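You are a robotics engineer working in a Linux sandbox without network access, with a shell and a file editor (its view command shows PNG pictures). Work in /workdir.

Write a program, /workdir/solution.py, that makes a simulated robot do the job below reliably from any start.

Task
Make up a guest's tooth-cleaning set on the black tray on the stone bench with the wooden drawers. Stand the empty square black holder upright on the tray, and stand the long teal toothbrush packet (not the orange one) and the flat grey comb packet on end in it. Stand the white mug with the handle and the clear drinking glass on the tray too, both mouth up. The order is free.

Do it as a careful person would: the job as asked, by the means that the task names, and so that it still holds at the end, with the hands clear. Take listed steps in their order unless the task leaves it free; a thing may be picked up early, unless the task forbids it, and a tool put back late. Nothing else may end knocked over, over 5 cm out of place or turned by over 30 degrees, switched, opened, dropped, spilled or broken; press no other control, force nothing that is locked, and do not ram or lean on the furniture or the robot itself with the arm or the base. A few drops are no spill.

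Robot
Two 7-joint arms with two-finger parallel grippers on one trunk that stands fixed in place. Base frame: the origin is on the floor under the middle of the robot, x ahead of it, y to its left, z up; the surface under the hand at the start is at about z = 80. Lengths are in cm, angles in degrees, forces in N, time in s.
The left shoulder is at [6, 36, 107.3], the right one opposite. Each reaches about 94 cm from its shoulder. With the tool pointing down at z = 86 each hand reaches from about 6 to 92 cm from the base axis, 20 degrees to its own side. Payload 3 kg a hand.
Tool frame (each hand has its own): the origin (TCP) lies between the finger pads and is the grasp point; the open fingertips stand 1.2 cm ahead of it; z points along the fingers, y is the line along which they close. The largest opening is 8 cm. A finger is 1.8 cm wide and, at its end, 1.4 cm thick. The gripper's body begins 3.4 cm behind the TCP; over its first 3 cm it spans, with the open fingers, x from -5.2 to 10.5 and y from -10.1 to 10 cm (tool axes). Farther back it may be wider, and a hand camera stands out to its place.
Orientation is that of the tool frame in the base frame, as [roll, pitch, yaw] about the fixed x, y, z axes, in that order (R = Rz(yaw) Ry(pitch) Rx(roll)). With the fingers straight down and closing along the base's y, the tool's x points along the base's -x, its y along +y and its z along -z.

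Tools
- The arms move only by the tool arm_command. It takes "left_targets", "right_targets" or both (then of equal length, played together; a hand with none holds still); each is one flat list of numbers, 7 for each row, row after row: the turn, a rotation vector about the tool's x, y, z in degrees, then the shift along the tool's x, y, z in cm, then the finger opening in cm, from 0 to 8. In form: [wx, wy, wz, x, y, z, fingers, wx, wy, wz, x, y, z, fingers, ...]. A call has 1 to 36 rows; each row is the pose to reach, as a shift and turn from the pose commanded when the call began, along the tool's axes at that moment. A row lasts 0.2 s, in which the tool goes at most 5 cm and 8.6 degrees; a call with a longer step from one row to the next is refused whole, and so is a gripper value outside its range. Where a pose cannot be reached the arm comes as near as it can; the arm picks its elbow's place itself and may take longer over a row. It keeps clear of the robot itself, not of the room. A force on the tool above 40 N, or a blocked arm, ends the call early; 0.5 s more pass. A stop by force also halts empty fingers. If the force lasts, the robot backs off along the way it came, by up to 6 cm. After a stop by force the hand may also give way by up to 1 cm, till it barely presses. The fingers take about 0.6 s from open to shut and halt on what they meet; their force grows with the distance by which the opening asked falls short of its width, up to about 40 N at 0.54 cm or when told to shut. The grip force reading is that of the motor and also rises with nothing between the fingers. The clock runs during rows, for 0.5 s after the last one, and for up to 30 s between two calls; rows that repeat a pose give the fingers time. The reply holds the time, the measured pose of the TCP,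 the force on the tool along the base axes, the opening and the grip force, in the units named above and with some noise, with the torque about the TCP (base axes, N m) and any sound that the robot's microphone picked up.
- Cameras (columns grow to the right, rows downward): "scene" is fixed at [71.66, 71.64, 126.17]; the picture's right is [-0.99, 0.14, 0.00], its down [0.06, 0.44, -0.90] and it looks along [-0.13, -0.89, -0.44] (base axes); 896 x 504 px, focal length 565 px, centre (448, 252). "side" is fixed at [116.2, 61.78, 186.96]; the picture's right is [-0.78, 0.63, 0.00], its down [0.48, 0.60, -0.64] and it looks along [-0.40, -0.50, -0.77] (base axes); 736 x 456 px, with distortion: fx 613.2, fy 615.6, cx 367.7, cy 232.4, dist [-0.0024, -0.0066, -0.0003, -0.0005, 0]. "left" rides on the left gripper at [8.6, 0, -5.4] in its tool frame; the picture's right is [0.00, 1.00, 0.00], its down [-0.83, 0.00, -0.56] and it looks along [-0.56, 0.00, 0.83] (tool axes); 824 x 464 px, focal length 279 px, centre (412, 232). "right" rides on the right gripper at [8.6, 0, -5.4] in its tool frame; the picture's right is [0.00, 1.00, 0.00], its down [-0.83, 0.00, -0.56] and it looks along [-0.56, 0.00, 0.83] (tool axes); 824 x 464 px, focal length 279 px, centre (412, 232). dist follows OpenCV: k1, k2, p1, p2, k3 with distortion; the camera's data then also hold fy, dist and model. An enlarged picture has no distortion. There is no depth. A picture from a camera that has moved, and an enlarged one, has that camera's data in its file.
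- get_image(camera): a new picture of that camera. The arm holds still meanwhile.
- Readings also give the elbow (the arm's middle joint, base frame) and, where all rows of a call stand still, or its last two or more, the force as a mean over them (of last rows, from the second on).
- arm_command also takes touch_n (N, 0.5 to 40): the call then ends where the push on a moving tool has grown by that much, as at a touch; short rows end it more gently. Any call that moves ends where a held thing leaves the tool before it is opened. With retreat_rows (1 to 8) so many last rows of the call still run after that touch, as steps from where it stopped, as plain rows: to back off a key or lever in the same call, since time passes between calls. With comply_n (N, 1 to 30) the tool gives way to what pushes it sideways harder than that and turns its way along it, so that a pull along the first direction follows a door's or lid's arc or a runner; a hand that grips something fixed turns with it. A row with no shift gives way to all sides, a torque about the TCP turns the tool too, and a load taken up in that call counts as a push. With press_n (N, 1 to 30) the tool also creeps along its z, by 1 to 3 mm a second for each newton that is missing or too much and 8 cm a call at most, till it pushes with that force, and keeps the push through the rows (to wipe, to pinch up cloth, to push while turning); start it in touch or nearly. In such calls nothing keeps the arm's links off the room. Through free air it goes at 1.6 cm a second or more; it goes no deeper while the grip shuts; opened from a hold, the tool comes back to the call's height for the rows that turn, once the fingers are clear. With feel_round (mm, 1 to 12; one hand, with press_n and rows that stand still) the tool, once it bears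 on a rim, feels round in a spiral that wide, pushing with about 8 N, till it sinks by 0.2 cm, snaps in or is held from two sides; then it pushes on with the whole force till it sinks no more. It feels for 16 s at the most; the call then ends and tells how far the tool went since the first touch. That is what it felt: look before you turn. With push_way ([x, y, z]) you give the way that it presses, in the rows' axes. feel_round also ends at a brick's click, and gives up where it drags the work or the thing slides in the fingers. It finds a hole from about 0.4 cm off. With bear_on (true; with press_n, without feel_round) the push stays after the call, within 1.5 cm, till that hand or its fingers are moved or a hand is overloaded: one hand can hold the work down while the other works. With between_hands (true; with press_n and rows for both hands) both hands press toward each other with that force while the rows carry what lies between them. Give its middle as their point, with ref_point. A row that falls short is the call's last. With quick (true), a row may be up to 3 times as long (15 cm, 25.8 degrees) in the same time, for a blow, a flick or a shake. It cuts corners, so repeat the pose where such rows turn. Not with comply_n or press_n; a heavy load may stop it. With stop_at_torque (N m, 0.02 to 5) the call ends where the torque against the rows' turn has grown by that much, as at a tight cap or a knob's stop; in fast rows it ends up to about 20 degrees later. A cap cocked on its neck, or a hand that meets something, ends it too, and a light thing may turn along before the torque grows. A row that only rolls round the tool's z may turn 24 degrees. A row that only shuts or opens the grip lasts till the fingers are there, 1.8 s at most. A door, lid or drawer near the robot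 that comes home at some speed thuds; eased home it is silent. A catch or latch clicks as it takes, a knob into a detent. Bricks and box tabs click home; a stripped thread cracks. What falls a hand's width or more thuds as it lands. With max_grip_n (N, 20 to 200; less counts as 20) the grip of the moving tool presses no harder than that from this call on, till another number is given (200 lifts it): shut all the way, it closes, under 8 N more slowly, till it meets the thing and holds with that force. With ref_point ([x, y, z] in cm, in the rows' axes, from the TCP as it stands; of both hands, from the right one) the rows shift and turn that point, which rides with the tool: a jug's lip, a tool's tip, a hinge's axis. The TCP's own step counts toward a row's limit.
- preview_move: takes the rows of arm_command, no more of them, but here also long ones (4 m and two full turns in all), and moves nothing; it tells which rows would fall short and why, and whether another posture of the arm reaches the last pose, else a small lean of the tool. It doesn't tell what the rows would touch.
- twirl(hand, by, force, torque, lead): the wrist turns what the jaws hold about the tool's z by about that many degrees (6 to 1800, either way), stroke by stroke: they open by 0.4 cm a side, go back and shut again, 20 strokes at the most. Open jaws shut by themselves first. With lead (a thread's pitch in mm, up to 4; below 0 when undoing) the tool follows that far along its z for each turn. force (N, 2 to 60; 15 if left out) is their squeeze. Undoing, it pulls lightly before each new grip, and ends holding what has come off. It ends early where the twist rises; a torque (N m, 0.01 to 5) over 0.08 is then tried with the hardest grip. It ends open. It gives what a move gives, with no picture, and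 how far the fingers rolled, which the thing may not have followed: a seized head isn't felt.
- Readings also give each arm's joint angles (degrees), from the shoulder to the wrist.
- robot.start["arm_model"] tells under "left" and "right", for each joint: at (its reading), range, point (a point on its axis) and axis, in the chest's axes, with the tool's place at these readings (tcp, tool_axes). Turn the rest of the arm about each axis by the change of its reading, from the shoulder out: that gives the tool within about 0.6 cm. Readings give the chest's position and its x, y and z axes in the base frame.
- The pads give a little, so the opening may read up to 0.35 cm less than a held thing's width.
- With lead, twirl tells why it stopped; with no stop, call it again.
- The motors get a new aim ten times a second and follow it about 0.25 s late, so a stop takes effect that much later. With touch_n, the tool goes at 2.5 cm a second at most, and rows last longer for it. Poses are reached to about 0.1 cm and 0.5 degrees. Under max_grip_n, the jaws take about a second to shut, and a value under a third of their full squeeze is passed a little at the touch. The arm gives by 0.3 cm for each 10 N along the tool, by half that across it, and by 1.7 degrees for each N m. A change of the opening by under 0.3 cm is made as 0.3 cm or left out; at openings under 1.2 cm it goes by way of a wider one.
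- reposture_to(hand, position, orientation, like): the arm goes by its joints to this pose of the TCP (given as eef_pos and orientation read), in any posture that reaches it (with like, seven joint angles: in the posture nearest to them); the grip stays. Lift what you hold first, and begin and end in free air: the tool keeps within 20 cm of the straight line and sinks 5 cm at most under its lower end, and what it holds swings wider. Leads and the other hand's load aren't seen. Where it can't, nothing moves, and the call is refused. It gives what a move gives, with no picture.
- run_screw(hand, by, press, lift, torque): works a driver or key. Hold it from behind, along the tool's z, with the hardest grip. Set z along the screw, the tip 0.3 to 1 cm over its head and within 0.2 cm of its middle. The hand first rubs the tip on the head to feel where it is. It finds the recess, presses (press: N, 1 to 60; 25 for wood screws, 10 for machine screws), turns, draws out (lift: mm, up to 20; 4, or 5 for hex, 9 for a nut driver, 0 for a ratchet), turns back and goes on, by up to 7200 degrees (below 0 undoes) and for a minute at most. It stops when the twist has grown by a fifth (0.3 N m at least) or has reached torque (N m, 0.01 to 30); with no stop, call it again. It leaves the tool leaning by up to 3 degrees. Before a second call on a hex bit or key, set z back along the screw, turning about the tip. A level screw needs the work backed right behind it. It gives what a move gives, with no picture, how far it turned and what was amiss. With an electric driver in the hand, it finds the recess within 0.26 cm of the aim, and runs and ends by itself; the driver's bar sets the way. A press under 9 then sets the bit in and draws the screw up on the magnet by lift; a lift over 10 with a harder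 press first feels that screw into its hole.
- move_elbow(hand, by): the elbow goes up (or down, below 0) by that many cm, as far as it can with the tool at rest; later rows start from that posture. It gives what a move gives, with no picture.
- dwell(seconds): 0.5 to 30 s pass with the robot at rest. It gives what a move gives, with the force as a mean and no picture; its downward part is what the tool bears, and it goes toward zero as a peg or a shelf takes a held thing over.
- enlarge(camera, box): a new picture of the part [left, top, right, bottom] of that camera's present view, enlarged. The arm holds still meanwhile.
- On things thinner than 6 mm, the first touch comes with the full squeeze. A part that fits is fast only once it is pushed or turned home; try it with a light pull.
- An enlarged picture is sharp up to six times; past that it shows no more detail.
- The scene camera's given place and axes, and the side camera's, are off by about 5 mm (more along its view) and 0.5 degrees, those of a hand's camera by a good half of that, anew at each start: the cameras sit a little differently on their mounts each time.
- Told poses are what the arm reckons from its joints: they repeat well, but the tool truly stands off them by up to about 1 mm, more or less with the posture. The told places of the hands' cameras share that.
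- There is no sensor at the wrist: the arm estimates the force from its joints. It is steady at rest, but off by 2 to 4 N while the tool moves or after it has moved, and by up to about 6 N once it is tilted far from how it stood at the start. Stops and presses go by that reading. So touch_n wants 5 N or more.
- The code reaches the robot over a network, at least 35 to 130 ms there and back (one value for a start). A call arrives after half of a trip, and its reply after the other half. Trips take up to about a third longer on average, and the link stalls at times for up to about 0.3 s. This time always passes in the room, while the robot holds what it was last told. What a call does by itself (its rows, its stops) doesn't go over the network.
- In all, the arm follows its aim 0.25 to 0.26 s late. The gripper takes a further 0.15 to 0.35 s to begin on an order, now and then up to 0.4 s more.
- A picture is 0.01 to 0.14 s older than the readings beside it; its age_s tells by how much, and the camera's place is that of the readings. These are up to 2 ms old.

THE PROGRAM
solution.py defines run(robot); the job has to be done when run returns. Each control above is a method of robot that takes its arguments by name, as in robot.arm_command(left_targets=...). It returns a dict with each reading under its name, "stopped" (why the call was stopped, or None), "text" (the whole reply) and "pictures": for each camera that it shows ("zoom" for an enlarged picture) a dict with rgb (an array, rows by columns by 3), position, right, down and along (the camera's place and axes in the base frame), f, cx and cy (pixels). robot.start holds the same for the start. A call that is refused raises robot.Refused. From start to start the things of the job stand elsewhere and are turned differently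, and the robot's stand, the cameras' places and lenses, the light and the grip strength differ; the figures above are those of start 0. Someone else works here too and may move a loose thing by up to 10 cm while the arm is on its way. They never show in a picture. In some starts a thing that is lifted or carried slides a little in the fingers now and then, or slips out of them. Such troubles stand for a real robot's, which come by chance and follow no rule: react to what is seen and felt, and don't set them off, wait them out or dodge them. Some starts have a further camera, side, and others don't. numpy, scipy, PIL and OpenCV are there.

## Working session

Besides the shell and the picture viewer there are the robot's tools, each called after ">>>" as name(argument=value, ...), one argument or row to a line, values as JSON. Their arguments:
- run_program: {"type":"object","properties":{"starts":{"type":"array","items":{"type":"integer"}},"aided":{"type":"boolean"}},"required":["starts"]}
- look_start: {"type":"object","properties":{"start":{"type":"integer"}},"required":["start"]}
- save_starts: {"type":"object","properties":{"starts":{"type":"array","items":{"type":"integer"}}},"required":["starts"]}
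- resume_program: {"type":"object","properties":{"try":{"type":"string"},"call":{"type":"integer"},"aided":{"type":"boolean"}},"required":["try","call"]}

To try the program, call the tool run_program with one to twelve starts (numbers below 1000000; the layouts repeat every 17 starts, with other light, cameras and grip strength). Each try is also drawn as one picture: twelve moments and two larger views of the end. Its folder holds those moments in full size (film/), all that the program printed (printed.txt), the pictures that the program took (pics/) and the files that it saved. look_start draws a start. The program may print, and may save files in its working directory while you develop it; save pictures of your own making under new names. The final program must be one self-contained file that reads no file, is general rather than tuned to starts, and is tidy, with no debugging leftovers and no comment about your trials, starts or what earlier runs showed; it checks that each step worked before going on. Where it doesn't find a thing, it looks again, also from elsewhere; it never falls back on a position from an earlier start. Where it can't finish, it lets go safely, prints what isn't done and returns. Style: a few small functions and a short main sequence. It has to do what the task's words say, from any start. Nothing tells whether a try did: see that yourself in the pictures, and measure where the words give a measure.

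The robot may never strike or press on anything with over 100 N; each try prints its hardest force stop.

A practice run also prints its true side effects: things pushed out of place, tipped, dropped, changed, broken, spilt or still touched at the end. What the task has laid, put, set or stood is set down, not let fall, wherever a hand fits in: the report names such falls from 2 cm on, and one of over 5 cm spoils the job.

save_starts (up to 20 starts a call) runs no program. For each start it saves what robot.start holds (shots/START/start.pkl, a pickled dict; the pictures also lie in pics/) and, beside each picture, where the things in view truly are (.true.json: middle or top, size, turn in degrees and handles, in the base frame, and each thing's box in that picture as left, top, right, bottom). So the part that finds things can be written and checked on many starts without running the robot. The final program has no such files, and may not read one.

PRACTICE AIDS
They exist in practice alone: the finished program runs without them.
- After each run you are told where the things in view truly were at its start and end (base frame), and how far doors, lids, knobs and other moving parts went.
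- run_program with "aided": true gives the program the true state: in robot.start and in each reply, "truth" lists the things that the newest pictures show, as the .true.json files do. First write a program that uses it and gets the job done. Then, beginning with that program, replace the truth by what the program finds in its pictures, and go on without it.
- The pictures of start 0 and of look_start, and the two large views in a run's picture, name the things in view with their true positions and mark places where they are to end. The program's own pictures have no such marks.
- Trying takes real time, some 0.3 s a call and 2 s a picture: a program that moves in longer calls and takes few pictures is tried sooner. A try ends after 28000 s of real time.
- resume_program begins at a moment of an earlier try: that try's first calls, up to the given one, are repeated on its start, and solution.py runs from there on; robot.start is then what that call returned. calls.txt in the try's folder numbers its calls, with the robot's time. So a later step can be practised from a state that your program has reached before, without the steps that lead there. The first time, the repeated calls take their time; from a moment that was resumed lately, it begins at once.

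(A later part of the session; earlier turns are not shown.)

```bash
cd /workdir; ls -R runs/002_start3 | head -40; cut -c1-700 runs/002_start3/printed.txt | grep -v -e '^left_' -e '^right_' -e '^chest' | head -60; cat runs/002_start3/calls.txt | cut -c1-200
```

```text
runs/002_start3:
calls.txt
film
film.png
pics
printed.txt
solution.py

runs/002_start3/film:
00_0s.png
01_9s.png
02_9s.png
03_9s.png
04_9s.png
05_16s.png
06_16s.png
07_23s.png
08_23s.png
09_23s.png
10_23s.png
11_24s.png

runs/002_start3/pics:
000_left.json
000_left.png
000_right.json
000_right.png
000_scene.json
000_scene.png
000_side.json
000_side.png
003_left.json
003_left.png
004_right.json
004_right.png
005_zoom.json
005_zoom.png
014_scene.json
014_scene.png
021_scene.json
['Refused', 'start']
0.5450193881988525 dict_keys(['stopped', 'text', 'time_s', 'left_eef_pos', 'left_orientation', 'left_force', 'left_moment', 'left_grip_width', 'left_grip_force', 'left_joint angles', 'left_elbow', 'right_eef_pos', 'right_orientation', 'right_force', 'right_moment', 'right_grip_width', 'right_grip_force', 'right_joint angles', 'right_elbow', "right joints allow a turn about the tool's z of", 'chest position', 'chest axes', 'truth', 'pictures']) time_s: 1.4
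right joints allow a turn about the tool's z of: [110.0, -210.0]
[{'name': 'amenity holder', 'centre': [76.0, 13.0, 84.8], 'size': [8.4, 7.5, 9.7], 'yaw': 180.0, 'tilt': 0, 'foot_top_z': [80.0, 89.7]}, {'name': 'amenity tray', 'top': [72.2, -33.5, 80.3], 'size': [18.0, 28.0], 'yaw': 109.0}, {'name': 'toothbrush packet', 'centre': [68.0, 29.0, 80.7], 'size': [4.7, 22.8, 1.4], 'yaw': -90.0, 'tilt': 0, 'foot_top_z': [80.0, 81.4]}, {'name': 'comb packet', 'centre': [65.0, 21.0, 80.3], 'size': [3.6, 19.0, 0.6], 'yaw': -90.0, 'tilt': 0, 'foot_top_z': [80.0, 80.6]}, {'name': 'tooth mug', 'centre': [72.4, -4.1, 84.7], 'size': [11.6, 7.8, 9.5], 'yaw': -50.0, 'tilt': 0, 'foot_top_z': [80.0, 89.5], 'handles': [[75.8, -8.2, 85.5]]}, {'name': 'tumbler', 'centre': [57.
0.37958335876464844 time_s: 2.4
left joints allow a turn about the tool's z of: [230.0, -100.0]
0.6300094127655029 taken ['left'] ['stopped', 'text', 'taken', 'truth', 'pictures']
0.5078895092010498 taken ['right'] ['stopped', 'text', 'taken', 'truth', 'pictures']
0.5388360023498535 1.86 times; it has an f, cx and cy of its own {'position': array([ 50.93,  14.95, 122.53]), 'right': array([0.0023, 1.    , 0.0014]), 'down': array([ 0.9436, -0.0026,  0.3312]), 'along': array([ 3.312e-01,  6.000e-04, -9.436e-01]), 'f': 518.1, 'cx': 434.3, 'cy': 245.0, 'age_s': 0.045, 'rgb': (464, 824, 3)}
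0.2568819522857666 {'stopped': None, 'text': 'right hand would fall short: row 1 (row 1: joint 2, 5 at its end (1 is at the shoulder); short by 2.2 cm and 12.0 degrees; no clear posture reaches the last pose from here; it does with the tool turned by [0.0, 0.0, -15.0] degrees about the base axes)', 'right hand would fall short': 'row 1 (row 1: joint 2, 5 at its end (1 is at the shoulder); short by 2.2 cm and 12.0 degrees; no clear posture reaches the last pose from here; it does with the tool turned by [0.0, 0.0, -15.0] degrees about the base axes)', 'truth': [{'name': 'amenity holder', 'centre': [76.0, 13.0, 84.8], 'size': [8.4, 7.5, 9.7], 'yaw': 180.0, 'tilt': 0, 'foot_top_z': [80.0, 89.7]
0.2315216064453125 {'stopped': None, 'text': 'every row is in reach', 'every row is in reach': '', 'truth': [{'name': 'amenity holder', 'centre': [76.0, 13.0, 84.8], 'size': [8.4, 7.5, 9.7], 'yaw': 180.0, 'tilt': 0, 'foot_top_z': [80.0, 89.7]}, {'name': 'amenity tray', 'top': [72.2, -33.5, 80.3], 'size': [18.0, 28.0], 'yaw': 109.0}, {'name': 'toothbrush packet', 'centre': [68.0, 29.0, 80.7], 'size': [4.7, 22.8, 1.4], 'yaw': -90.0, 'tilt': 0, 'foot_top_z': [80.0, 81.4]}, {'name': 'spare amenity holder', 'top': [76.0, 13.0, 80.4], 'size': [7.6, 6.7], 'yaw': 180.0}, {'name': 'comb packet', 'centre': [65.0, 21.0, 80.3], 'size': [3.6, 19.0, 0.6], 'yaw': -90.0, 'tilt': 0, 'foot_top_z': [80.0, 80.6
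0.11267375946044922 {'stopped': None, 'text': 'every row is in reach', 'every row is in reach': '', 'truth': [{'name': 'amenity holder', 'centre': [76.0, 13.0, 84.8], 'size': [8.4, 7.5, 9.7], 'yaw': 180.0, 'tilt': 0, 'foot_top_z': [80.0, 89.7]}, {'name': 'amenity tray', 'top': [72.2, -33.5, 80.3], 'size': [18.0, 28.0], 'yaw': 109.0}, {'name': 'toothbrush packet', 'centre': [68.0, 29.0, 80.7], 'size': [4.7, 22.8, 1.4], 'yaw': -90.0, 'tilt': 0, 'foot_top_z': [80.0, 81.4]}, {'name': 'spare amenity holder', 'top': [76.0, 13.0, 80.4], 'size': [7.6, 6.7], 'yaw': 180.0}, {'name': 'comb packet', 'centre': [65.0, 21.0, 80.3], 'size': [3.6, 19.0, 0.6], 'yaw': -90.0, 'tilt': 0, 'foot_top_z': [80.0, 80.
0.3579370975494385 {'stopped': None, 'text': 'right hand would fall short: row 1 (row 1: the arm would meet the other arm; short by 33.4 cm and 17.0 degrees; no clear posture reaches the last pose from here)', 'right hand would fall short': 'row 1 (row 1: the arm would meet the other arm; short by 33.4 cm and 17.0 degrees; no clear posture reaches the last pose from here)', 'truth': [{'name': 'amenity holder', 'centre': [76.0, 13.0, 84.8], 'size': [8.4, 7.5, 9.7], 'yaw': 180.0, 'tilt': 0, 'foot_top_z': [80.0, 89.7]}, {'name': 'amenity tray', 'top': [72.2, -33.5, 80.3], 'size': [18.0, 28.0], 'yaw': 109.0}, {'name': 'toothbrush packet', 'centre': [68.0, 29.0, 80.7], 'size': [4.7, 22.8, 1.4], '
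0.2782595157623291 {'stopped': None, 'text': 'right hand would fall short: row 1 (row 1: the arm would meet the other arm; short by 14.7 cm and 4.0 degrees; no clear posture reaches the last pose from here)', 'right hand would fall short': 'row 1 (row 1: the arm would meet the other arm; short by 14.7 cm and 4.0 degrees; no clear posture reaches the last pose from here)', 'truth': [{'name': 'amenity holder', 'centre': [76.0, 13.0, 84.8], 'size': [8.4, 7.5, 9.7], 'yaw': 180.0, 'tilt': 0, 'foot_top_z': [80.0, 89.7]}, {'name': 'amenity tray', 'top': [72.2, -33.5, 80.3], 'size': [18.0, 28.0], 'yaw': 109.0}, {'name': 'toothbrush packet', 'centre': [68.0, 29.0, 80.7], 'size': [4.7, 22.8, 1.4], 'ya
time_s: 9.0
right joints allow a turn about the tool's z of: [260.0, -150.0]
time_s: 17.5
right joints allow a turn about the tool's z of: [330.0, -30.0]
time_s: 23.4
right joints allow a turn about the tool's z of: [230.0, -180.0]
1 1.4 s arm_command
2 2.4 s arm_command
3 2.5 s get_image
4 2.6 s get_image
5 2.7 s enlarge
6 2.8 s preview_move
7 2.9 s preview_move
8 3.0 s preview_move
9 3.1 s preview_move
10 3.2 s preview_move
11 4.4 s arm_command
12 9.0 s arm_command
13 9.1 s get_image
14 11.5 s arm_command
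15 15.9 s arm_command
16 17.5 s arm_command
17 23.4 s arm_command
18 23.4 s get_image
19 23.6 s get_image
```

View /workdir/runs/002_start3/film.png

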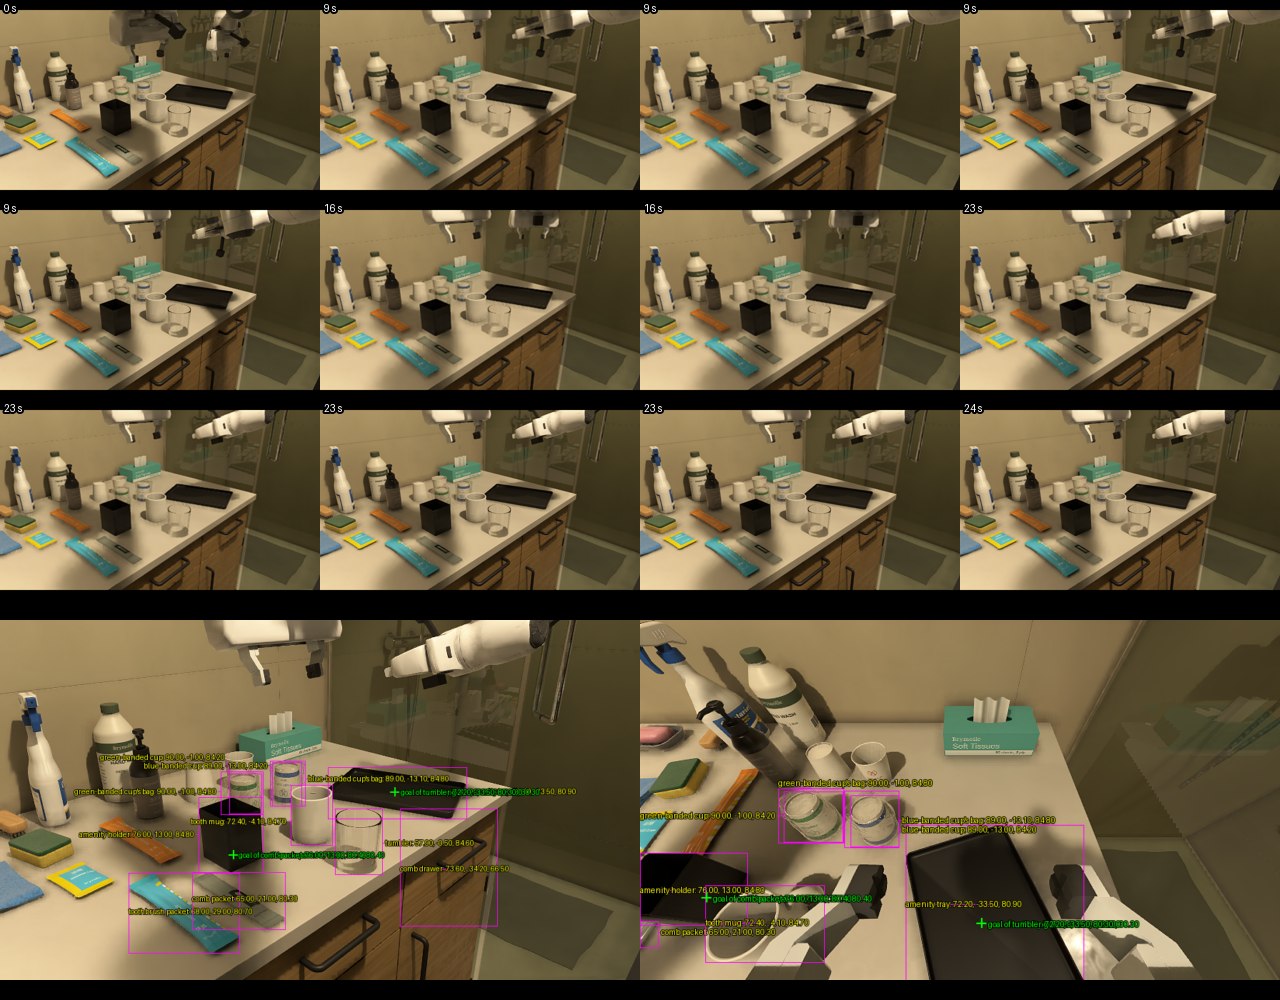

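View /workdir/runs/002_start3/pics/003_left.png

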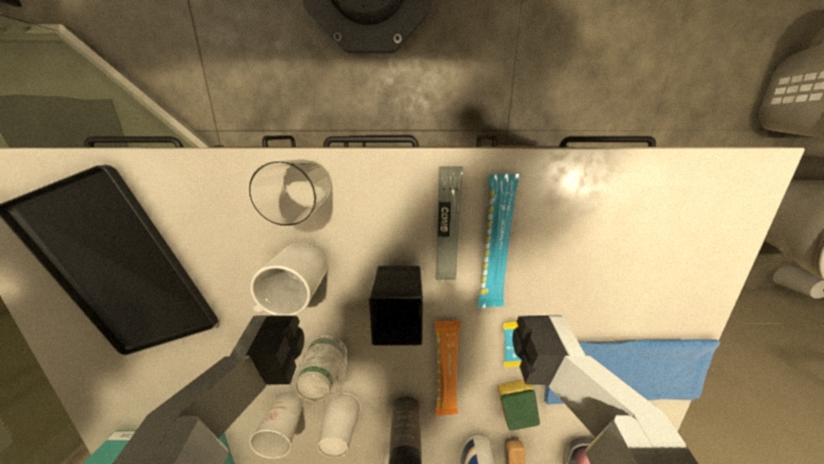

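View /workdir/runs/002_start3/pics/005_zoom.png

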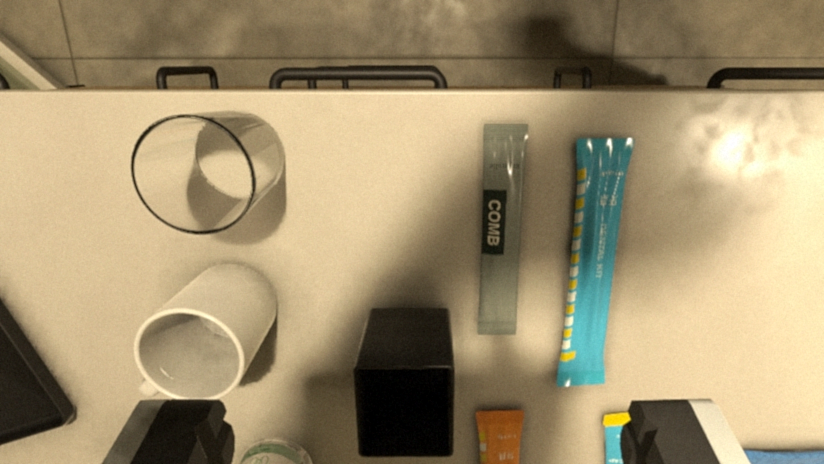

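View /workdir/runs/002_start3/pics/004_right.png

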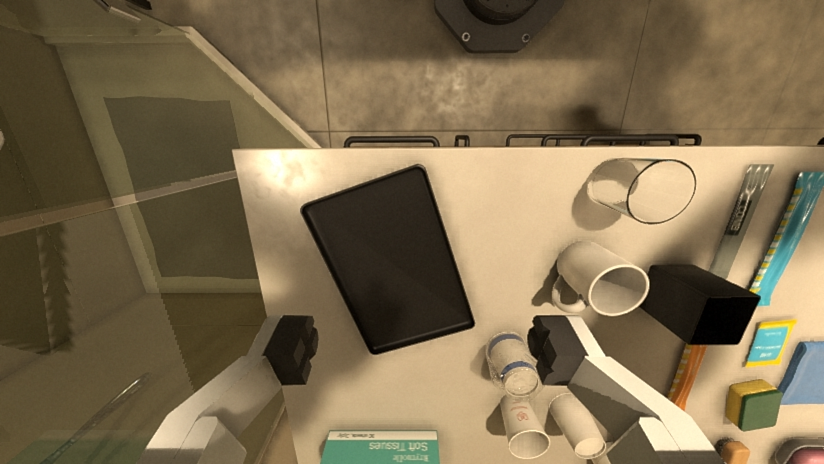

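```bash
cd /workdir; cat > dev/aided1.py <<'E'
import numpy as np
from scipy.spatial.transform import Rotation as Rot

BENCH = 80.0
# length, width, height, corner radius
SIZE = {'tray': (30, 20, 1.8, 1.0), 'holder': (8.4, 7.5, 9.7, 0.3), 'mug': (7.8, 7.8, 9.5, 3.9),
        'glass': (7.8, 7.8, 9.2, 3.9), 'brush': (22.8, 4.7, 1.4, 0.1), 'comb': (19.0, 3.6, 0.6, 0.1)}
SHOULDER = {'left': np.array([6, 36, 107.3]), 'right': np.array([6, -36, 107.3])}
YAW_RANGE = {'left': (-190, 100), 'right': (-100, 190)}
PARK = {'left': (48, 45, 115, 0, 0), 'right': (48, -36, 115, 0, 0)}
RNG = np.random.default_rng(0)

def wrap(a, period=360):
    return (a + period / 2) % period - period / 2

def heading(yaw):
    a = np.radians(yaw)
    return np.stack([np.cos(a), np.sin(a)], -1)

def turned(xy, yaw):
    c, s = np.cos(np.radians(yaw)), np.sin(np.radians(yaw))
    xy = np.asarray(xy, float)
    return np.stack([c * xy[..., 0] - s * xy[..., 1], s * xy[..., 0] + c * xy[..., 1]], -1)

def axes(pose):
    pose = np.asarray(pose, float)
    flat = pose.reshape(-1, 5)
    R = Rot.from_euler('ZY', np.c_[flat[:, 3], 180 - flat[:, 4]], degrees=True).as_matrix()
    return R.reshape(*pose.shape[:-1], 3, 3)

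def to_base(poses, pts):
    return np.einsum('...ij,kj->...ki', axes(poses), pts) + np.asarray(poses)[..., None, :3]

def slack(side, poses):
    z = axes(poses)[..., 2]
    v = poses[..., :3] - 20.7 * z - SHOULDER[side]
    along = (v * z).sum(-1)
    reach = 70.5 - np.hypot(along, np.sqrt((v * v).sum(-1) - along ** 2) - 8.8)
    twist = poses[..., 3] - np.degrees(np.arctan2(v[..., 1], v[..., 0]))
    lo, hi = YAW_RANGE[side]
    return np.minimum(reach, np.minimum(twist - lo, hi - twist) / 10)

class Hand:
    def __init__(self, robot, side):
        self.robot, self.side, self.opening, self.reading = robot, side, 8.0, robot.start
        self.pose = np.zeros(5)
        self.note(robot.start)

    def note(self, reply):
        self.reading = reply
        self.R = Rot.from_euler('xyz', reply[self.side + '_orientation'], degrees=True).as_matrix()
        yaw = np.degrees(np.arctan2(-self.R[0, 1], self.R[1, 1]))
        tilt = np.degrees(np.arctan2(-self.R[2, 0], -self.R[2, 2]))
        self.pose = np.r_[reply[self.side + '_eef_pos'], self.pose[3] + wrap(yaw - self.pose[3]), tilt]
        self.width = reply[self.side + '_grip_width']
        note_truth(reply)

    def rows(self, poses):
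        turn = Rot.from_matrix(self.R.T @ axes(poses)).as_rotvec(degrees=True)
        return np.c_[turn, (poses[:, :3] - self.pose[:3]) @ self.R, np.full(len(poses), self.opening)].ravel().tolist()

    def move(self, *way, step=4.0, turn=7.0, **options):
        poses, at = [], self.pose
        for goal in np.array(way, float):
            d = goal - at
            n = int(max(np.linalg.norm(d[:3]) / step, np.linalg.norm(d[3:]) / turn)) + 1
            poses += list(np.linspace(at, goal, n + 1)[1:])
            at = goal
        poses = np.array(poses)
        while len(poses):
            far = np.linalg.norm(poses[:36, 3:] - self.pose[3:], axis=1) > 150
            n = far.argmax() if far.any() else 36
            self.note(self.robot.arm_command(**{self.side + '_targets': self.rows(poses[:n])}, **options))
            poses = poses[n:]
            if self.reading['stopped']:
                print('  stop', self.side, self.pose.round(2), self.reading['stopped'])
                return False
        if np.linalg.norm(self.pose[:3] - at[:3]) > 0.4 or abs(self.pose - at)[3:].max() > 2:
            print('  short', self.side, self.pose.round(2), at.round(2))
        return True

    def grip(self, opening, **options):
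        self.opening = opening
        self.note(self.robot.arm_command(**{self.side + '_targets': [0, 0, 0, 0, 0, 0, opening]}, **options))

    def look(self):
        note_truth(self.robot.get_image(camera=self.side))

def raised(pose, dz):
    return np.asarray(pose, float) + [0, 0, dz, 0, 0]

NAMES = {'amenity holder': 'holder', 'amenity tray': 'tray', 'toothbrush packet': 'brush', 'comb packet': 'comb', 'tooth mug': 'mug', 'tumbler': 'glass'}
W, RAW = {}, {}
def note_truth(reply):
    for t in reply.get('truth', []):
        n = NAMES.get(t['name'])
        if n and 'centre' in t:
            if n == 'brush' and t['centre'][0] > 92: continue
            c, yaw = np.array(t['centre'][:2]), t['yaw']
            if n == 'mug': c = c - 1.9 * heading(yaw)
            if n in ('tray', 'brush', 'comb'): yaw += 90
            W[n] = np.r_[c, yaw]; RAW[n] = t
def say(n, hand):
    t = RAW[n]
    print(f"   t={hand.reading['time_s']} {n} c={t['centre']} yaw={t['yaw']} tilt={t['tilt']} z={t['foot_top_z']} rel={((np.array(t['centre']) - hand.pose[:3]) @ hand.R).round(2)} w={hand.width} F={hand.reading[hand.side+'_force']}")

def blocks(name, place):
    l, w, h, r = SIZE[name]
    out = [(place[:2], place[2], l / 2, w / 2, r, BENCH + h + (0.3 if h > 5 else 0))]
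    if name == 'mug':
        out.append((place[:2] + 5.6 * heading(place[2]), place[2], 2.1, 0.8, 0.3, BENCH + 9.0))
    return out

def gap(pts, skip=()):
    best = np.full(pts.shape[:-1], 9.0)
    bl = [b for n, p in W.items() if n not in skip for b in blocks(n, p)]
    bl += [(np.array([EDGE + 63, 0]), 0, 30, 100, 0, 89), (np.array([EDGE + 77, 0]), 0, 30, 100, 0, 110)]
    for c, yaw, a, b, r, top in bl:
        q = abs(turned(pts[..., :2] - c, -yaw)) - (a - r, b - r)
        d = np.linalg.norm(np.maximum(q, 0), axis=-1) + np.minimum(q.max(-1), 0) - r
        best = np.minimum(best, np.maximum(d, 2 * (pts[..., 2] - top)))
    return best.min(-1)

def grid(*ranges):
    return np.stack(np.meshgrid(*ranges, indexing='ij'), -1).reshape(-1, len(ranges)).astype(float)

BODY = np.vstack([grid(np.linspace(-5.2, 5.2, 4), np.linspace(-10, 10, 7), [-3.4]), grid([8, 10.5], [-2.5, 2.5], [-3.4])])
def finger_pts(opening):
    y = opening / 2 + np.array([0, 1.4])
    return grid([-0.9, 0.9], np.r_[y, -y], [1.2])

def outline(name):
    l, w, h, r = SIZE[name]
    if name in ('mug', 'glass'):
        pts = r * heading(np.arange(0, 360, 30))
        return np.vstack([pts, [[7.7, .7], [7.7, -.7]]]) if name == 'mug' else pts
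    return grid(np.linspace(-l / 2, l / 2, int(l / 4) + 1), [-w / 2, 0, w / 2])

def moved(pose, a, b):
    """Pose of the hand once the thing it holds has gone from place a to place b."""
    pose, b = np.asarray(pose, float), np.asarray(b, float)
    d = b[..., 2] - a[2]
    xy = b[..., :2] + turned(pose[..., :2] - a[:2], d)
    return np.concatenate([xy, np.stack(np.broadcast_arrays(pose[..., 2], pose[..., 3] + d, pose[..., 4] + 0 * d), -1)], -1)

def wall_grasps(name, side):
    x, y, yaw = W[name]
    l, w, h, r = SIZE[name]
    around = np.arange(0, 360, 90) if name == 'holder' else np.arange(45, 316, 15) if name == 'mug' else np.arange(0, 360, 15)
    a, flip, tilt = grid(around, np.arange(-810, 811, 180), [0, 10, 20]).T
    dist = np.where(a % 180 == 0, l / 2, w / 2) - 0.2
    g = np.c_[(x, y) + dist[:, None] * heading(a + yaw), np.full(len(a), BENCH + h - 1.4), a + yaw + flip, tilt]
    room = gap(to_base(g, np.vstack([BODY, finger_pts(3.0)])), [name])
    ok = (slack(side, g) > 0) & (room > 0.4)
    return g[ok], (np.minimum(room, 2) + np.minimum(slack(side, g), 2) / 2 - tilt / 12)[ok]

def flat_grasps(name, side, place=None, at_end=False):
    x, y, yaw = W[name] if place is None else place
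    l, w, h, r = SIZE[name]
    along, flip, lift = grid([-(l / 2 - 3)] if at_end else np.arange(-l / 2 + 3, l / 2 - 2.9, 1), np.arange(-720, 721, 180), [0.1, 0.75] if h > 1 else [0.1]).T
    tilt = 12 if at_end else 0
    z = BENCH + lift + 1.2 * np.cos(np.radians(tilt)) + 0.9 * np.sin(np.radians(tilt))
    g = np.c_[(x, y) + along[:, None] * heading(yaw + flip), z, yaw + flip, np.full(len(z), tilt)]
    tips = gap(to_base(g, finger_pts(w + 1.4)), [name])
    room = gap(to_base(g, BODY), [name])
    ok = (slack(side, g) > 0) & (room > 0.8) & (tips > 0.15)
    return g[ok], (np.minimum(room, 2) + np.minimum(tips, 1) * 2 - abs(along) / 8 - lift)[ok]

def route(name, side, grasp, a, b, lift):
    n = 600
    t = np.sort(RNG.uniform(0, 1, (n, 2, 1)), axis=1)
    via = a + t * (b - a) + RNG.normal(0, 1, (n, 2, 3)) * RNG.uniform(0, 1, (n, 1, 1)) * (12, 12, 30)
    via[0] = a + t[0] * (b - a)
    way = np.concatenate([np.tile(a, (n, 1, 1)), via, np.tile(b, (n, 1, 1))], 1)
    s = np.linspace(0, 1, 12)[:, None]
    places = (way[:, :-1, None] * (1 - s) + way[:, 1:, None] * s).reshape(n, -1, 3)
    length = np.linalg.norm(np.diff(way, axis=1) * (1, 1, 0.1), axis=-1).sum(1)
    poses = moved(grasp, a, places)
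    xy = places[..., None, :2] + turned(outline(name), places[..., 2:])
    for dz in (lift, 11.5):
        pts = np.concatenate([np.concatenate([xy, np.full((*xy.shape[:-1], 1), BENCH + dz)], -1), to_base(raised(poses, dz), BODY)], -2)
        room = gap(pts, [name])
        need = np.minimum(1.8, np.minimum(room[0, 0] + np.linalg.norm(places - a, axis=-1) * .15, room[0, -1] + np.linalg.norm(places - b, axis=-1) * .15) - .3)
        ok = (room >= need).all(1) & (slack(side, raised(poses, dz)) > -0.5).all(1) & (places[..., 0] >= min(EDGE + 6, a[0], b[0]) - .01).all(1)
        if ok.any():
            break
    i = np.argmin(length + 1000 * ~ok)
    print('  route', name, dz, ok.sum(), way[i].round(1).tolist())
    return raised(moved(grasp, a, way[i]), dz)

def travel(hand, pose, z=100):
    z = max(z, pose[2])
    way = [np.r_[hand.pose[:2], z, hand.pose[3:]]] if hand.pose[2] < z else []
    hand.move(*way, np.r_[pose[:2], z, pose[3:]], pose)

def best_pair(name, side, g, score, goals, bonus=0):
    a = W[name]
    goals = np.vstack([goals + (0, 0, k) for k in (-720, -360, 0, 360, 720)])
    put = moved(g[:, None], a, goals[None])
    room = gap(to_base(raised(put, .3), np.vstack([BODY, finger_pts(3.0)])), [name])
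    wall = to_base(put, BODY)[..., 1].min(-1) - (W['tray'][1] + turned(outline('tray'), W['tray'][2])[:, 1].min())
    total = (score[:, None] + np.minimum(room, 2) + np.minimum(slack(side, put), 2) / 2 - abs(goals[:, 2] - a[2]) / 90
             - abs(g[:, 3:4] - 0) / 200 + np.minimum(wall, 0) / 2 - 100 * ((room < .4) | (slack(side, put) < 0)) + (np.tile(bonus, 5) if np.ndim(bonus) else 0))
    i, j = np.unravel_index(total.argmax(), total.shape)
    print('  plan', name, side, total.max().round(2), g[i].round(1), goals[j].round(1))
    return g[i], goals[j]

def shift(hand, name, plan, dz_put):
    flat = SIZE[name][2] < 5
    for attempt in range(5):
        a = W[name].copy()
        grasp, b = plan()
        hand.opening = SIZE[name][1] + 1.4 if flat else 3.0
        travel(hand, raised(grasp, 12))
        hand.look()
        hand.move(raised(grasp, 4.5))
        hand.look()
        if np.linalg.norm(W[name][:2] - a[:2]) < 0.3: break
        print('  MOVED', name, a, W[name], hand.reading['time_s'])
    hand.move(grasp, touch_n=8, step=.5)
    say(name, hand)
    hand.grip(0)
    say(name, hand)
    way = route(name, hand.side, grasp, a, b, 2.8)
    ok = hand.move(way[0], step=1)
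    say(name, hand); hand.look()
    ok = ok and hand.move(*way[1:], step=2.5, turn=6)
    say(name, hand); hand.look()
    if ok:
        put = raised(moved(grasp, a, b), dz_put)
        hand.move(raised(put, -0.15), touch_n=6, step=.25)
        say(name, hand)
    hand.grip(SIZE[name][1] + 1.6 if flat else 2.6)
    say(name, hand)
    hand.move(raised(hand.pose, 4), raised(hand.pose, 12), step=2)
    hand.look()
    say(name, hand)
    return ok

def free_spots(name):
    P = grid(np.arange(EDGE + 6, EDGE + 28, 2), np.arange(-30, 30, 2), np.arange(0, 180, 30) if name in ('brush', 'comb') else [W[name][2]])
    xy = P[:, None, :2] + turned(outline(name), P[:, 2:])
    room = gap(np.dstack([xy, np.full(xy.shape[:2], BENCH - 5)]), [name])
    ok = (room > 3) & (xy[..., 0].min(1) > EDGE + 2)
    P, room = P[ok], room[ok]
    if name in ('brush', 'comb'):
        ok = np.array([len(flat_grasps(name, 'right', p, True)[0]) > 0 for p in P])
        P, room = P[ok], room[ok]
    val = np.minimum(room, 6) / 3 - np.maximum(np.linalg.norm(P[:, :2] - SHOULDER['right'][:2], axis=1) - 68, 0) / 4 - np.linalg.norm(P[:, :2] - W[name][:2], axis=1) / 40
    k = np.argsort(-val)[:30]
    return P[k], val[k]

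def tray_spots():
    x, y, yaw = W['tray']
    best = None
    for su in (1, -1):
        for sv in (1, -1):
            loc = np.array([(8.3, -3.5), (0, 3.7), (-8.6, -3.7)]) * (su, sv)
            xy = (x, y) + turned(loc, yaw)
            val = xy[0, 1] - 0.3 * xy[0, 0] - 3 * max(0, EDGE + 3 - xy[:, 0].min())
            if best is None or val > best[0]: best = val, loc, su, sv
    return best[1:]

def insert(hand, other, name, depth):
    l, w, h, r = SIZE[name]
    for attempt in range(5):
        a = W[name].copy()
        g, s = flat_grasps(name, 'right', at_end=True)
        grasp = g[np.argmax(s - abs(g[:, 3] - 90) / 90)]
        hand.opening = w + 1.4
        travel(hand, raised(grasp, 12), 110)
        hand.look()
        hand.move(raised(grasp, 4.5))
        hand.look()
        if np.linalg.norm(W[name][:2] - a[:2]) < 0.3: break
        print('  MOVED', name, a, W[name], hand.reading['time_s'])
    hand.move(grasp, touch_n=8, step=.5)
    say(name, hand)
    hand.grip(0)
    say(name, hand)
    tip = (np.r_[grasp[:2] + (l - 3) * heading(grasp[3]), BENCH + h / 2] - grasp[:3]) @ axes(grasp)
    def at(point, yaw, lean):
        pose = np.r_[0, 0, 0, yaw, grasp[4] - 90 + lean]
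        pose[:3] = point - axes(pose) @ tip
        return pose
    hand.move(raised(grasp, 3), step=1); say(name, hand); hand.look()
    H = W['holder']
    yaw = 105 + wrap(H[2] - 105, 90)
    half = (SIZE['holder'][0 if abs(wrap(yaw - H[2], 180)) < 45 else 1] - .8) / 2
    ok = hand.move(np.r_[grasp[:2], BENCH + l + 1, grasp[3] + (yaw - grasp[3]) * .3, grasp[4] - 20], np.r_[grasp[:2], BENCH + l + 1, yaw, grasp[4] - 90], step=3)
    say(name, hand); hand.look(); hand.robot.get_image(camera='scene'); print(hand.reading['right_joint angles'])
    c = H[:2] - heading(yaw) * (half - depth)
    over = at(np.r_[c, BENCH + 12], yaw, 0)
    ok = ok and hand.move(np.r_[hand.pose[:2], over[2:]], over, step=3)
    say(name, hand); hand.look(); other.look(); print(hand.reading['right_joint angles'])
    ok = ok and hand.move(at(np.r_[c, BENCH + 7], yaw, 0), touch_n=6, step=.5)
    say(name, hand)
    lean = -np.degrees(np.arctan(1.0 / 9.3))
    ok = ok and hand.move(at(np.r_[c, BENCH + 2], yaw, lean), at(np.r_[c, BENCH + .8], yaw, lean), touch_n=6, step=.4)
    say(name, hand); hand.look(); other.look()
    hand.grip(w + 1.6)
    say(name, hand)
    back = hand.pose - np.r_[6 * hand.R[:, 2], 0, 0]
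    hand.move(back, np.r_[back[:2], 112, back[3:]], step=2)
    hand.look(); say(name, hand)
    hand.move(np.r_[hand.pose[:2] + (0, 10), 112, 60, 0])
    say(name, hand)
    return ok

def run(robot):
    global EDGE
    L, R = Hand(robot, 'left'), Hand(robot, 'right')
    travel(L, np.array([58, 15, 115, 0, -15.])); L.look()
    travel(R, np.array([58, -30, 115, 0, -15.])); R.look()
    EDGE = 57 if W['brush'][0] > 71 else 52
    travel(L, np.array(PARK['left'], float))
    loc, su, sv = tray_spots()
    first, second = sorted(('mug', 'glass'), key=lambda n: np.linalg.norm(W[n][:2] - W['tray'][:2]))
    def goals(name):
        T = W['tray']
        k = {'holder': 0, second: 1, first: 2}[name]
        xy = T[:2] + turned(loc[k], T[2])
        if name == 'glass': yaws = np.arange(0, 360, 15)
        elif name == 'holder': yaws = np.array([15, 195])
        else: yaws = T[2] + np.array([-15, 0, 15]) + (90 * sv if k == 2 else 90 + 90 * su)
        return np.c_[np.tile(xy, (len(yaws), 1)), yaws]
    for name in (first, second, 'holder'):
        for k in range(3):
            print(name)
            if not len(wall_grasps(name, 'right')[0]):
                travel(R, np.array(PARK['right'], float))
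                shift(L, name, lambda: best_pair(name, 'left', *wall_grasps(name, 'left'), *free_spots(name)), 0)
                travel(L, np.array(PARK['left'], float))
            if shift(R, name, lambda: best_pair(name, 'right', *wall_grasps(name, 'right'), goals(name)), 0.3): break
    for name, depth in (('brush', 1.9), ('comb', 3.6)):
        for k in range(3):
            print(name)
            if not len(flat_grasps(name, 'right', at_end=True)[0]):
                travel(R, np.array(PARK['right'], float), 110)
                shift(L, name, lambda: best_pair(name, 'left', *flat_grasps(name, 'left'), *free_spots(name)), 0)
                travel(L, np.array(PARK['left'], float))
            if insert(R, L, name, depth): break
    travel(R, np.array([58, -30, 120, 0, -15.])); R.look()
    for n in RAW: say(n, R)
E
cp dev/aided1.py solution.py
```

```text
(no output)
```

>>> run_program(
  starts=[3],
  aided=true,
)

```text
start 3: the program crashed; ended at 134 s after 91 calls; force stops 0; side effects: none; picture: runs/003_start3/film.png
truly, at the start (base frame, cm): amenity holder middle [76.0, 13.0, 84.8], turned 180.0 degrees; amenity tray top [72.2, -33.5, 80.3], turned 109.0 degrees; toothbrush packet middle [68.0, 29.0, 80.7], turned -90.0 degrees; comb packet middle [65.0, 21.0, 80.3], turned -90.0 degrees; tooth mug middle [72.4, -4.1, 84.7], turned -50.0 degrees; tumbler middle [57.9, -0.5, 84.6], turned -2.0 degrees; amenity tray middle [72.2, -33.5, 80.9], turned 109.0 degrees; comb drawer middle [73.6, -34.2, 66.5], slid to 0.0 (shut 0.0, open 38.0); blue-banded cup's bag middle [89.0, -13.1, 84.8]; blue-banded cup middle [89.0, -13.0, 84.2], turned 30.0 degrees
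truly, at the end (base frame, cm): 
truly, parts that move: comb drawer slides from 0 (shut) to 380 (open) mm: 0 at the start, 0 to 0 on the way, 0 at the end; cup drawer slides from 0 (shut) to 380 (open) mm: 0 at the start, 0 to 0 on the way, 0 at the end; dental kit drawer slides from 0 (shut) to 380 (open) mm: 0 at the start, 0 to 0 on the way, 0 at the end; spare soap pump slides from 0 (shut) to 13 (open) mm: -0 at the start, -0 to -0 on the way, -0 at the end; tissue drawer slides from 0 (shut) to 380 (open) mm: 0 at the start, 0 to 0 on the way, 0 at the end
7] yaw=-90.0 tilt=0 z=[80.0, 81.4] rel=[-8.03  0.04  2.43] w=6.08 F=[1.2, -0.6, 0.9]
   t=108.2 brush c=[66.0, -4.0, 80.7] yaw=-90.0 tilt=0 z=[80.0, 81.4] rel=[-8.02 -0.06  2.46] w=4.61 F=[1.3, -0.4, 0.9]
   t=109.6 brush c=[66.0, -3.9, 83.7] yaw=-90.0 tilt=1 z=[83.0, 84.5] rel=[-8.02 -0.03  2.54] w=4.61 F=[1.4, 0.6, 0.4]
   t=114.9 brush c=[57.9, -4.6, 95.3] yaw=15.0 tilt=90 z=[83.9, 106.7] rel=[-8.11 -0.03  2.45] w=4.61 F=[1.6, 0.3, -1.2]
[26.1, 44.3, 35.1, 81.0, -75.9, 125.5, -43.5]
   t=118.5 brush c=[79.3, -28.9, 103.4] yaw=15.0 tilt=90 z=[92.0, 114.8] rel=[-8.03  0.02  2.53] w=4.61 F=[1.7, 1.4, -1.3]
[5.8, 42.1, 25.8, 72.6, -90.7, 101.3, -65.7]
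   t=121.3 brush c=[79.3, -28.9, 103.4] yaw=15.0 tilt=90 z=[92.0, 114.8] rel=[-3.13  0.09  1.39] w=4.61 F=[2.2, 0.1, -0.3]
   t=125.5 brush c=[79.3, -28.9, 103.4] yaw=15.0 tilt=90 z=[92.0, 114.8] rel=[3.25 0.03 2.49] w=4.61 F=[1.9, 0.4, -0.4]
   t=126.9 brush c=[79.3, -28.9, 103.4] yaw=15.0 tilt=90 z=[92.0, 114.8] rel=[3.24 0.03 2.5 ] w=6.3 F=[1.9, 0.4, -0.2]
   t=129.5 brush c=[79.3, -28.9, 103.4] yaw=15.0 tilt=90 z=[92.0, 114.8] rel=[-7.71  0.03  9.59] w=6.3 F=[1.8, 0.1, -1.3]
  short right [ 77.06 -18.12 112.03  94.93 -64.8 ] [ 77.09 -10.4  112.    60.     0.  ]
   t=131.0 brush c=[79.3, -28.9, 103.4] yaw=15.0 tilt=90 z=[92.0, 114.8] rel=[-3.15 -1.32 13.57] w=6.3 F=[1.1, 0.2, -0.5]
comb
  short right [ 76.84 -18.01 112.    94.61 -65.  ] [58.5  21.   93.46  0.   12.  ]
  short right [ 76.65 -17.83 111.87  94.12 -64.7 ] [58.5  21.   85.96  0.   12.  ]
Traceback (most recent call last):
  File "solution.py", line 342, in run
    if insert(R, L, name, depth): break
       ~~~~~~^^^^^^^^^^^^^^^^^^^
  File "solution.py", line 277, in insert
    hand.move(grasp, touch_n=8, step=.5)
    ~~~~~~~~~^^^^^^^^^^^^^^^^^^^^^^^^^^^
  File "solution.py", line 73, in move
    self.note(self.robot.arm_command(**{self.side + '_targets': self.rows(poses[:n])}, **options))
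              ~~~~~~~~~~~~~~~~~~~~~~^^^^^^^^^^^^^^^^^^^^^^^^^^^^^^^^^^^^^^^^^^^^^^^^^^^^^^^^^^^^^
Refused: row 1 steps farther than a row can; nothing moved
```

```bash
cd /workdir; cut -c1-220 runs/003_start3/printed.txt | head -80; ls runs/003_start3/pics | tr '\n' ' '
```

```text
mug
  plan mug right 5.91 [71.5  1.  88.1 -5.   0. ] [ 62.9 -32.8 -56. ]
   t=13.7 mug c=[72.4, -4.1, 84.7] yaw=-50.0 tilt=0 z=[80.0, 89.5] rel=[-1.38 -5.03  3.41] w=2.95 F=[1.1, -0.8, 2.2]
   t=15.0 mug c=[72.4, -4.1, 84.7] yaw=-50.0 tilt=0 z=[80.0, 89.5] rel=[-1.4  -4.97  3.49] w=0.52 F=[1.1, -3.0, 2.9]
  route mug 2.8 388 [[71.2, -2.6, -50.0], [68.9, -10.8, -51.6], [65.9, -21.9, -53.8], [62.9, -32.8, -56.0]]
   t=17.0 mug c=[72.4, -4.1, 84.7] yaw=-50.0 tilt=0 z=[80.0, 89.5] rel=[-1.39 -5.16  6.08] w=0.52 F=[1.1, -0.1, -1.8]
   t=20.5 mug c=[63.9, -34.2, 87.4] yaw=-56.0 tilt=2 z=[82.4, 92.3] rel=[-1.33 -4.92  3.48] w=0.52 F=[0.7, 1.4, -1.8]
  stop right [ 63.65 -29.16  88.63 -10.9    0.2 ] stopped in row 11 (right hand): the force on the tool changed by as much as was asked; the commanded pose now lies on the row's line, as far along as the tool got
   t=23.6 mug c=[64.0, -34.2, 85.2] yaw=-56.0 tilt=1 z=[80.3, 90.0] rel=[-1.28 -4.85  3.48] w=0.52 F=[1.2, 1.1, -0.3]
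   t=25.0 mug c=[64.0, -34.2, 85.1] yaw=-57.0 tilt=0 z=[80.4, 89.9] rel=[-1.4  -4.76  3.59] w=2.63 F=[1.1, 0.9, 1.4]
   t=27.2 mug c=[64.0, -34.2, 85.1] yaw=-57.0 tilt=0 z=[80.4, 89.9] rel=[-1.41 -4.77 15.49] w=2.63 F=[0.8, 1.1, 0.0]
glass
  plan glass right 5.97 [58.   3.2 87.8 -2.   0. ] [ 73.4 -37.    0. ]
   t=34.0 glass c=[57.9, -0.5, 84.6] yaw=-2.0 tilt=0 z=[80.0, 89.2] rel=[ 0.04 -3.67  3.22] w=3.02 F=[0.9, -0.2, 2.3]
   t=35.4 glass c=[57.9, -0.6, 84.7] yaw=-1.0 tilt=1 z=[80.0, 89.4] rel=[ 0.03 -3.61  3.31] w=0.34 F=[-0.8, -1.7, 4.5]
  route glass 2.8 59 [[57.9, -0.5, -2.0], [66.7, -14.7, -8.1], [71.3, -21.6, 1.1], [73.4, -37.0, 0.0]]
   t=37.4 glass c=[57.9, -0.1, 87.0] yaw=-1.0 tilt=4 z=[82.1, 91.8] rel=[-0.01 -3.47  3.39] w=0.32 F=[0.7, 0.0, -2.6]
   t=41.7 glass c=[73.6, -36.7, 87.2] yaw=2.0 tilt=3 z=[82.4, 92.1] rel=[ 0.   -3.45  3.47] w=0.32 F=[1.7, 0.0, -0.8]
  stop right [ 73.46 -33.3   88.52  -0.2    0.2 ] stopped in row 11 (right hand): the force on the tool changed by as much as was asked; the commanded pose now lies on the row's line, as far along as the tool got
   t=44.7 glass c=[73.5, -36.9, 85.1] yaw=1.0 tilt=2 z=[80.4, 89.9] rel=[-0.04 -3.56  3.46] w=0.32 F=[1.1, 0.3, -0.1]
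   t=45.9 glass c=[73.5, -36.7, 85.0] yaw=1.0 tilt=0 z=[80.4, 89.6] rel=[-0.05 -3.38  3.55] w=2.63 F=[0.9, 0.3, 1.7]
   t=48.1 glass c=[73.5, -36.7, 85.0] yaw=1.0 tilt=0 z=[80.4, 89.6] rel=[-0.05 -3.32 15.52] w=2.63 F=[0.9, 0.0, -0.2]
holder
  plan holder right -99.06 [76.   9.4 88.3  0.  20. ] [ 78.9 -27.5 195. ]
   t=55.4 holder c=[76.0, 13.0, 84.8] yaw=180.0 tilt=0 z=[80.0, 89.7] rel=[1.13 3.56 3.26] w=3.02 F=[1.1, 0.0, 0.8]
   t=57.0 holder c=[76.0, 13.0, 84.8] yaw=180.0 tilt=0 z=[80.0, 89.7] rel=[1.13 3.56 3.26] w=0.29 F=[1.1, 0.2, 1.0]
  route holder 2.8 109 [[76.0, 13.0, 180.0], [76.7, 5.9, 181.8], [78.3, -24.6, 194.6], [78.9, -27.5, 195.0]]
   t=58.9 holder c=[76.0, 13.0, 84.8] yaw=180.0 tilt=0 z=[80.0, 89.7] rel=[2.15 3.62 5.91] w=0.29 F=[1.0, 0.2, -1.8]
   t=63.2 holder c=[79.0, -27.4, 87.6] yaw=-165.0 tilt=0 z=[82.7, 92.5] rel=[1.18 3.6  3.23] w=0.29 F=[0.6, 0.2, -0.3]
   t=66.1 holder c=[79.0, -27.5, 85.2] yaw=-165.0 tilt=0 z=[80.4, 90.1] rel=[1.19 3.55 3.23] w=0.29 F=[0.2, 0.2, 4.3]
   t=67.3 holder c=[79.0, -27.5, 85.2] yaw=-165.0 tilt=0 z=[80.4, 90.1] rel=[1.06 3.55 3.07] w=2.57 F=[1.0, 0.5, 1.5]
   t=69.5 holder c=[79.0, -27.5, 85.2] yaw=-165.0 tilt=0 z=[80.4, 90.1] rel=[ 5.13  3.52 14.33] w=2.57 F=[1.6, 0.1, 0.4]
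brush
  plan brush left 8.02 [67.6 29.  81.3  0.   0. ] [66. -4.  0.]
   t=80.1 brush c=[68.0, 29.0, 80.7] yaw=-90.0 tilt=0 z=[80.0, 81.4] rel=[-0.42  0.03  0.55] w=6.1 F=[-0.8, -0.2, 2.2]
   t=82.0 brush c=[68.0, 29.0, 80.7] yaw=-90.0 tilt=0 z=[80.0, 81.4] rel=[-0.43  0.04  0.54] w=4.61 F=[-1.4, -0.4, 0.6]
  route brush 2.8 346 [[68.0, 29.0, 0.0], [67.5, 21.3, 0.0], [66.2, -0.9, 0.0], [66.0, -4.0, 0.0]]
   t=84.1 brush c=[68.0, 29.0, 83.6] yaw=-90.0 tilt=1 z=[82.8, 84.4] rel=[-0.42 -0.03  0.53] w=4.61 F=[-0.5, 0.0, 1.3]
   t=87.8 brush c=[66.0, -4.0, 83.6] yaw=-90.0 tilt=0 z=[82.8, 84.4] rel=[-0.45  0.03  0.52] w=4.61 F=[-0.7, 0.6, 0.6]
   t=90.9 brush c=[66.0, -3.9, 80.7] yaw=-90.0 tilt=0 z=[80.0, 81.4] rel=[-0.41  0.07  0.55] w=4.61 F=[-0.8, 0.7, 2.3]
   t=92.1 brush c=[66.0, -3.9, 80.7] yaw=-90.0 tilt=0 z=[80.0, 81.4] rel=[-0.4   0.07  0.54] w=6.28 F=[0.1, 0.7, 3.2]
   t=94.3 brush c=[66.0, -3.9, 80.7] yaw=-90.0 tilt=0 z=[80.0, 81.4] rel=[-0.39  0.09 12.41] w=6.3 F=[-0.4, 0.8, 0.3]
   t=106.5 brush c=[66.0, -3.9, 80.7] yaw=-90.0 tilt=0 z=[80.0, 81.4] rel=[-8.03  0.04  2.43] w=6.08 F=[1.2, -0.6, 0.9]
   t=108.2 brush c=[66.0, -4.0, 80.7] yaw=-90.0 tilt=0 z=[80.0, 81.4] rel=[-8.02 -0.06  2.46] w=4.61 F=[1.3, -0.4, 0.9]
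   t=109.6 brush c=[66.0, -3.9, 83.7] yaw=-90.0 tilt=1 z=[83.0, 84.5] rel=[-8.02 -0.03  2.54] w=4.61 F=[1.4, 0.6, 0.4]
   t=114.9 brush c=[57.9, -4.6, 95.3] yaw=15.0 tilt=90 z=[83.9, 106.7] rel=[-8.11 -0.03  2.45] w=4.61 F=[1.6, 0.3, -1.2]
[26.1, 44.3, 35.1, 81.0, -75.9, 125.5, -43.5]
   t=118.5 brush c=[79.3, -28.9, 103.4] yaw=15.0 tilt=90 z=[92.0, 114.8] rel=[-8.03  0.02  2.53] w=4.61 F=[1.7, 1.4, -1.3]
[5.8, 42.1, 25.8, 72.6, -90.7, 101.3, -65.7]
   t=121.3 brush c=[79.3, -28.9, 103.4] yaw=15.0 tilt=90 z=[92.0, 114.8] rel=[-3.13  0.09  1.39] w=4.61 F=[2.2, 0.1, -0.3]
   t=125.5 brush c=[79.3, -28.9, 103.4] yaw=15.0 tilt=90 z=[92.0, 114.8] rel=[3.25 0.03 2.49] w=4.61 F=[1.9, 0.4, -0.4]
   t=126.9 brush c=[79.3, -28.9, 103.4] yaw=15.0 tilt=90 z=[92.0, 114.8] rel=[3.24 0.03 2.5 ] w=6.3 F=[1.9, 0.4, -0.2]
   t=129.5 brush c=[79.3, -28.9, 103.4] yaw=15.0 tilt=90 z=[92.0, 114.8] rel=[-7.71  0.03  9.59] w=6.3 F=[1.8, 0.1, -1.3]
  short right [ 77.06 -18.12 112.03  94.93 -64.8 ] [ 77.09 -10.4  112.    60.     0.  ]
   t=131.0 brush c=[79.3, -28.9, 103.4] yaw=15.0 tilt=90 z=[92.0, 114.8] rel=[-3.15 -1.32 13.57] w=6.3 F=[1.1, 0.2, -0.5]
comb
  short right [ 76.84 -18.01 112.    94.61 -65.  ] [58.5  21.   93.46  0.   12.  ]
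  short right [ 76.65 -17.83 111.87  94.12 -64.7 ] [58.5  21.   85.96  0.   12.  ]
Traceback (most recent call last):
  File "solution.py", line 342, in run
    if insert(R, L, name, depth): break
       ~~~~~~^^^^^^^^^^^^^^^^^^^
  File "solution.py", line 277, in insert
    hand.move(grasp, touch_n=8, step=.5)
    ~~~~~~~~~^^^^^^^^^^^^^^^^^^^^^^^^^^^
  File "solution.py", line 73, in move
    self.note(self.robot.arm_command(**{self.side + '_targets': self.rows(poses[:n])}, **options))
              ~~~~~~~~~~~~~~~~~~~~~~^^^^^^^^^^^^^^^^^^^^^^^^^^^^^^^^^^^^^^^^^^^^^^^^^^^^^^^^^^^^^
Refused: row 1 steps farther than a row can; nothing moved
000_left.json 000_left.png 000_right.json 000_right.png 000_scene.json 000_scene.png 000_side.json 000_side.png 002_left.json 002_left.png 004_right.json 004_right.png 008_right.json 008_right.png 010_right.json 010_right.png 015_right.json 015_right.png 018_right.json 018_right.png 023_right.json 023_right.png 025_right.json 025_right.png 027_right.json 027_right.png 032_right.json 032_right.png 035_right.json 035_right.png 040_right.json 040_right.png 042_right.json 042_right.png 044_right.json 044_right.png 049_right.json 049_right.png 052_right.json 052_right.png 057_right.json 057_right.png 061_left.json 061_left.png 063_left.json 063_left.png 068_left.json 068_left.png 071_left.json 071_left.png 076_left.json 076_left.png 080_right.json 080_right.png 082_right.json 082_right.png 087_right.json 087_right.png 090_right.json 090_right.png 091_scene.json 091_scene.png 093_right.json 093_right.png 094_left.json 094_left.png 098_right.json 098_right.png 099_left.json 099_left.png 103_right.json 103_right.png 106_right.json 106_right.png 108_right.json 108_right.png 
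```

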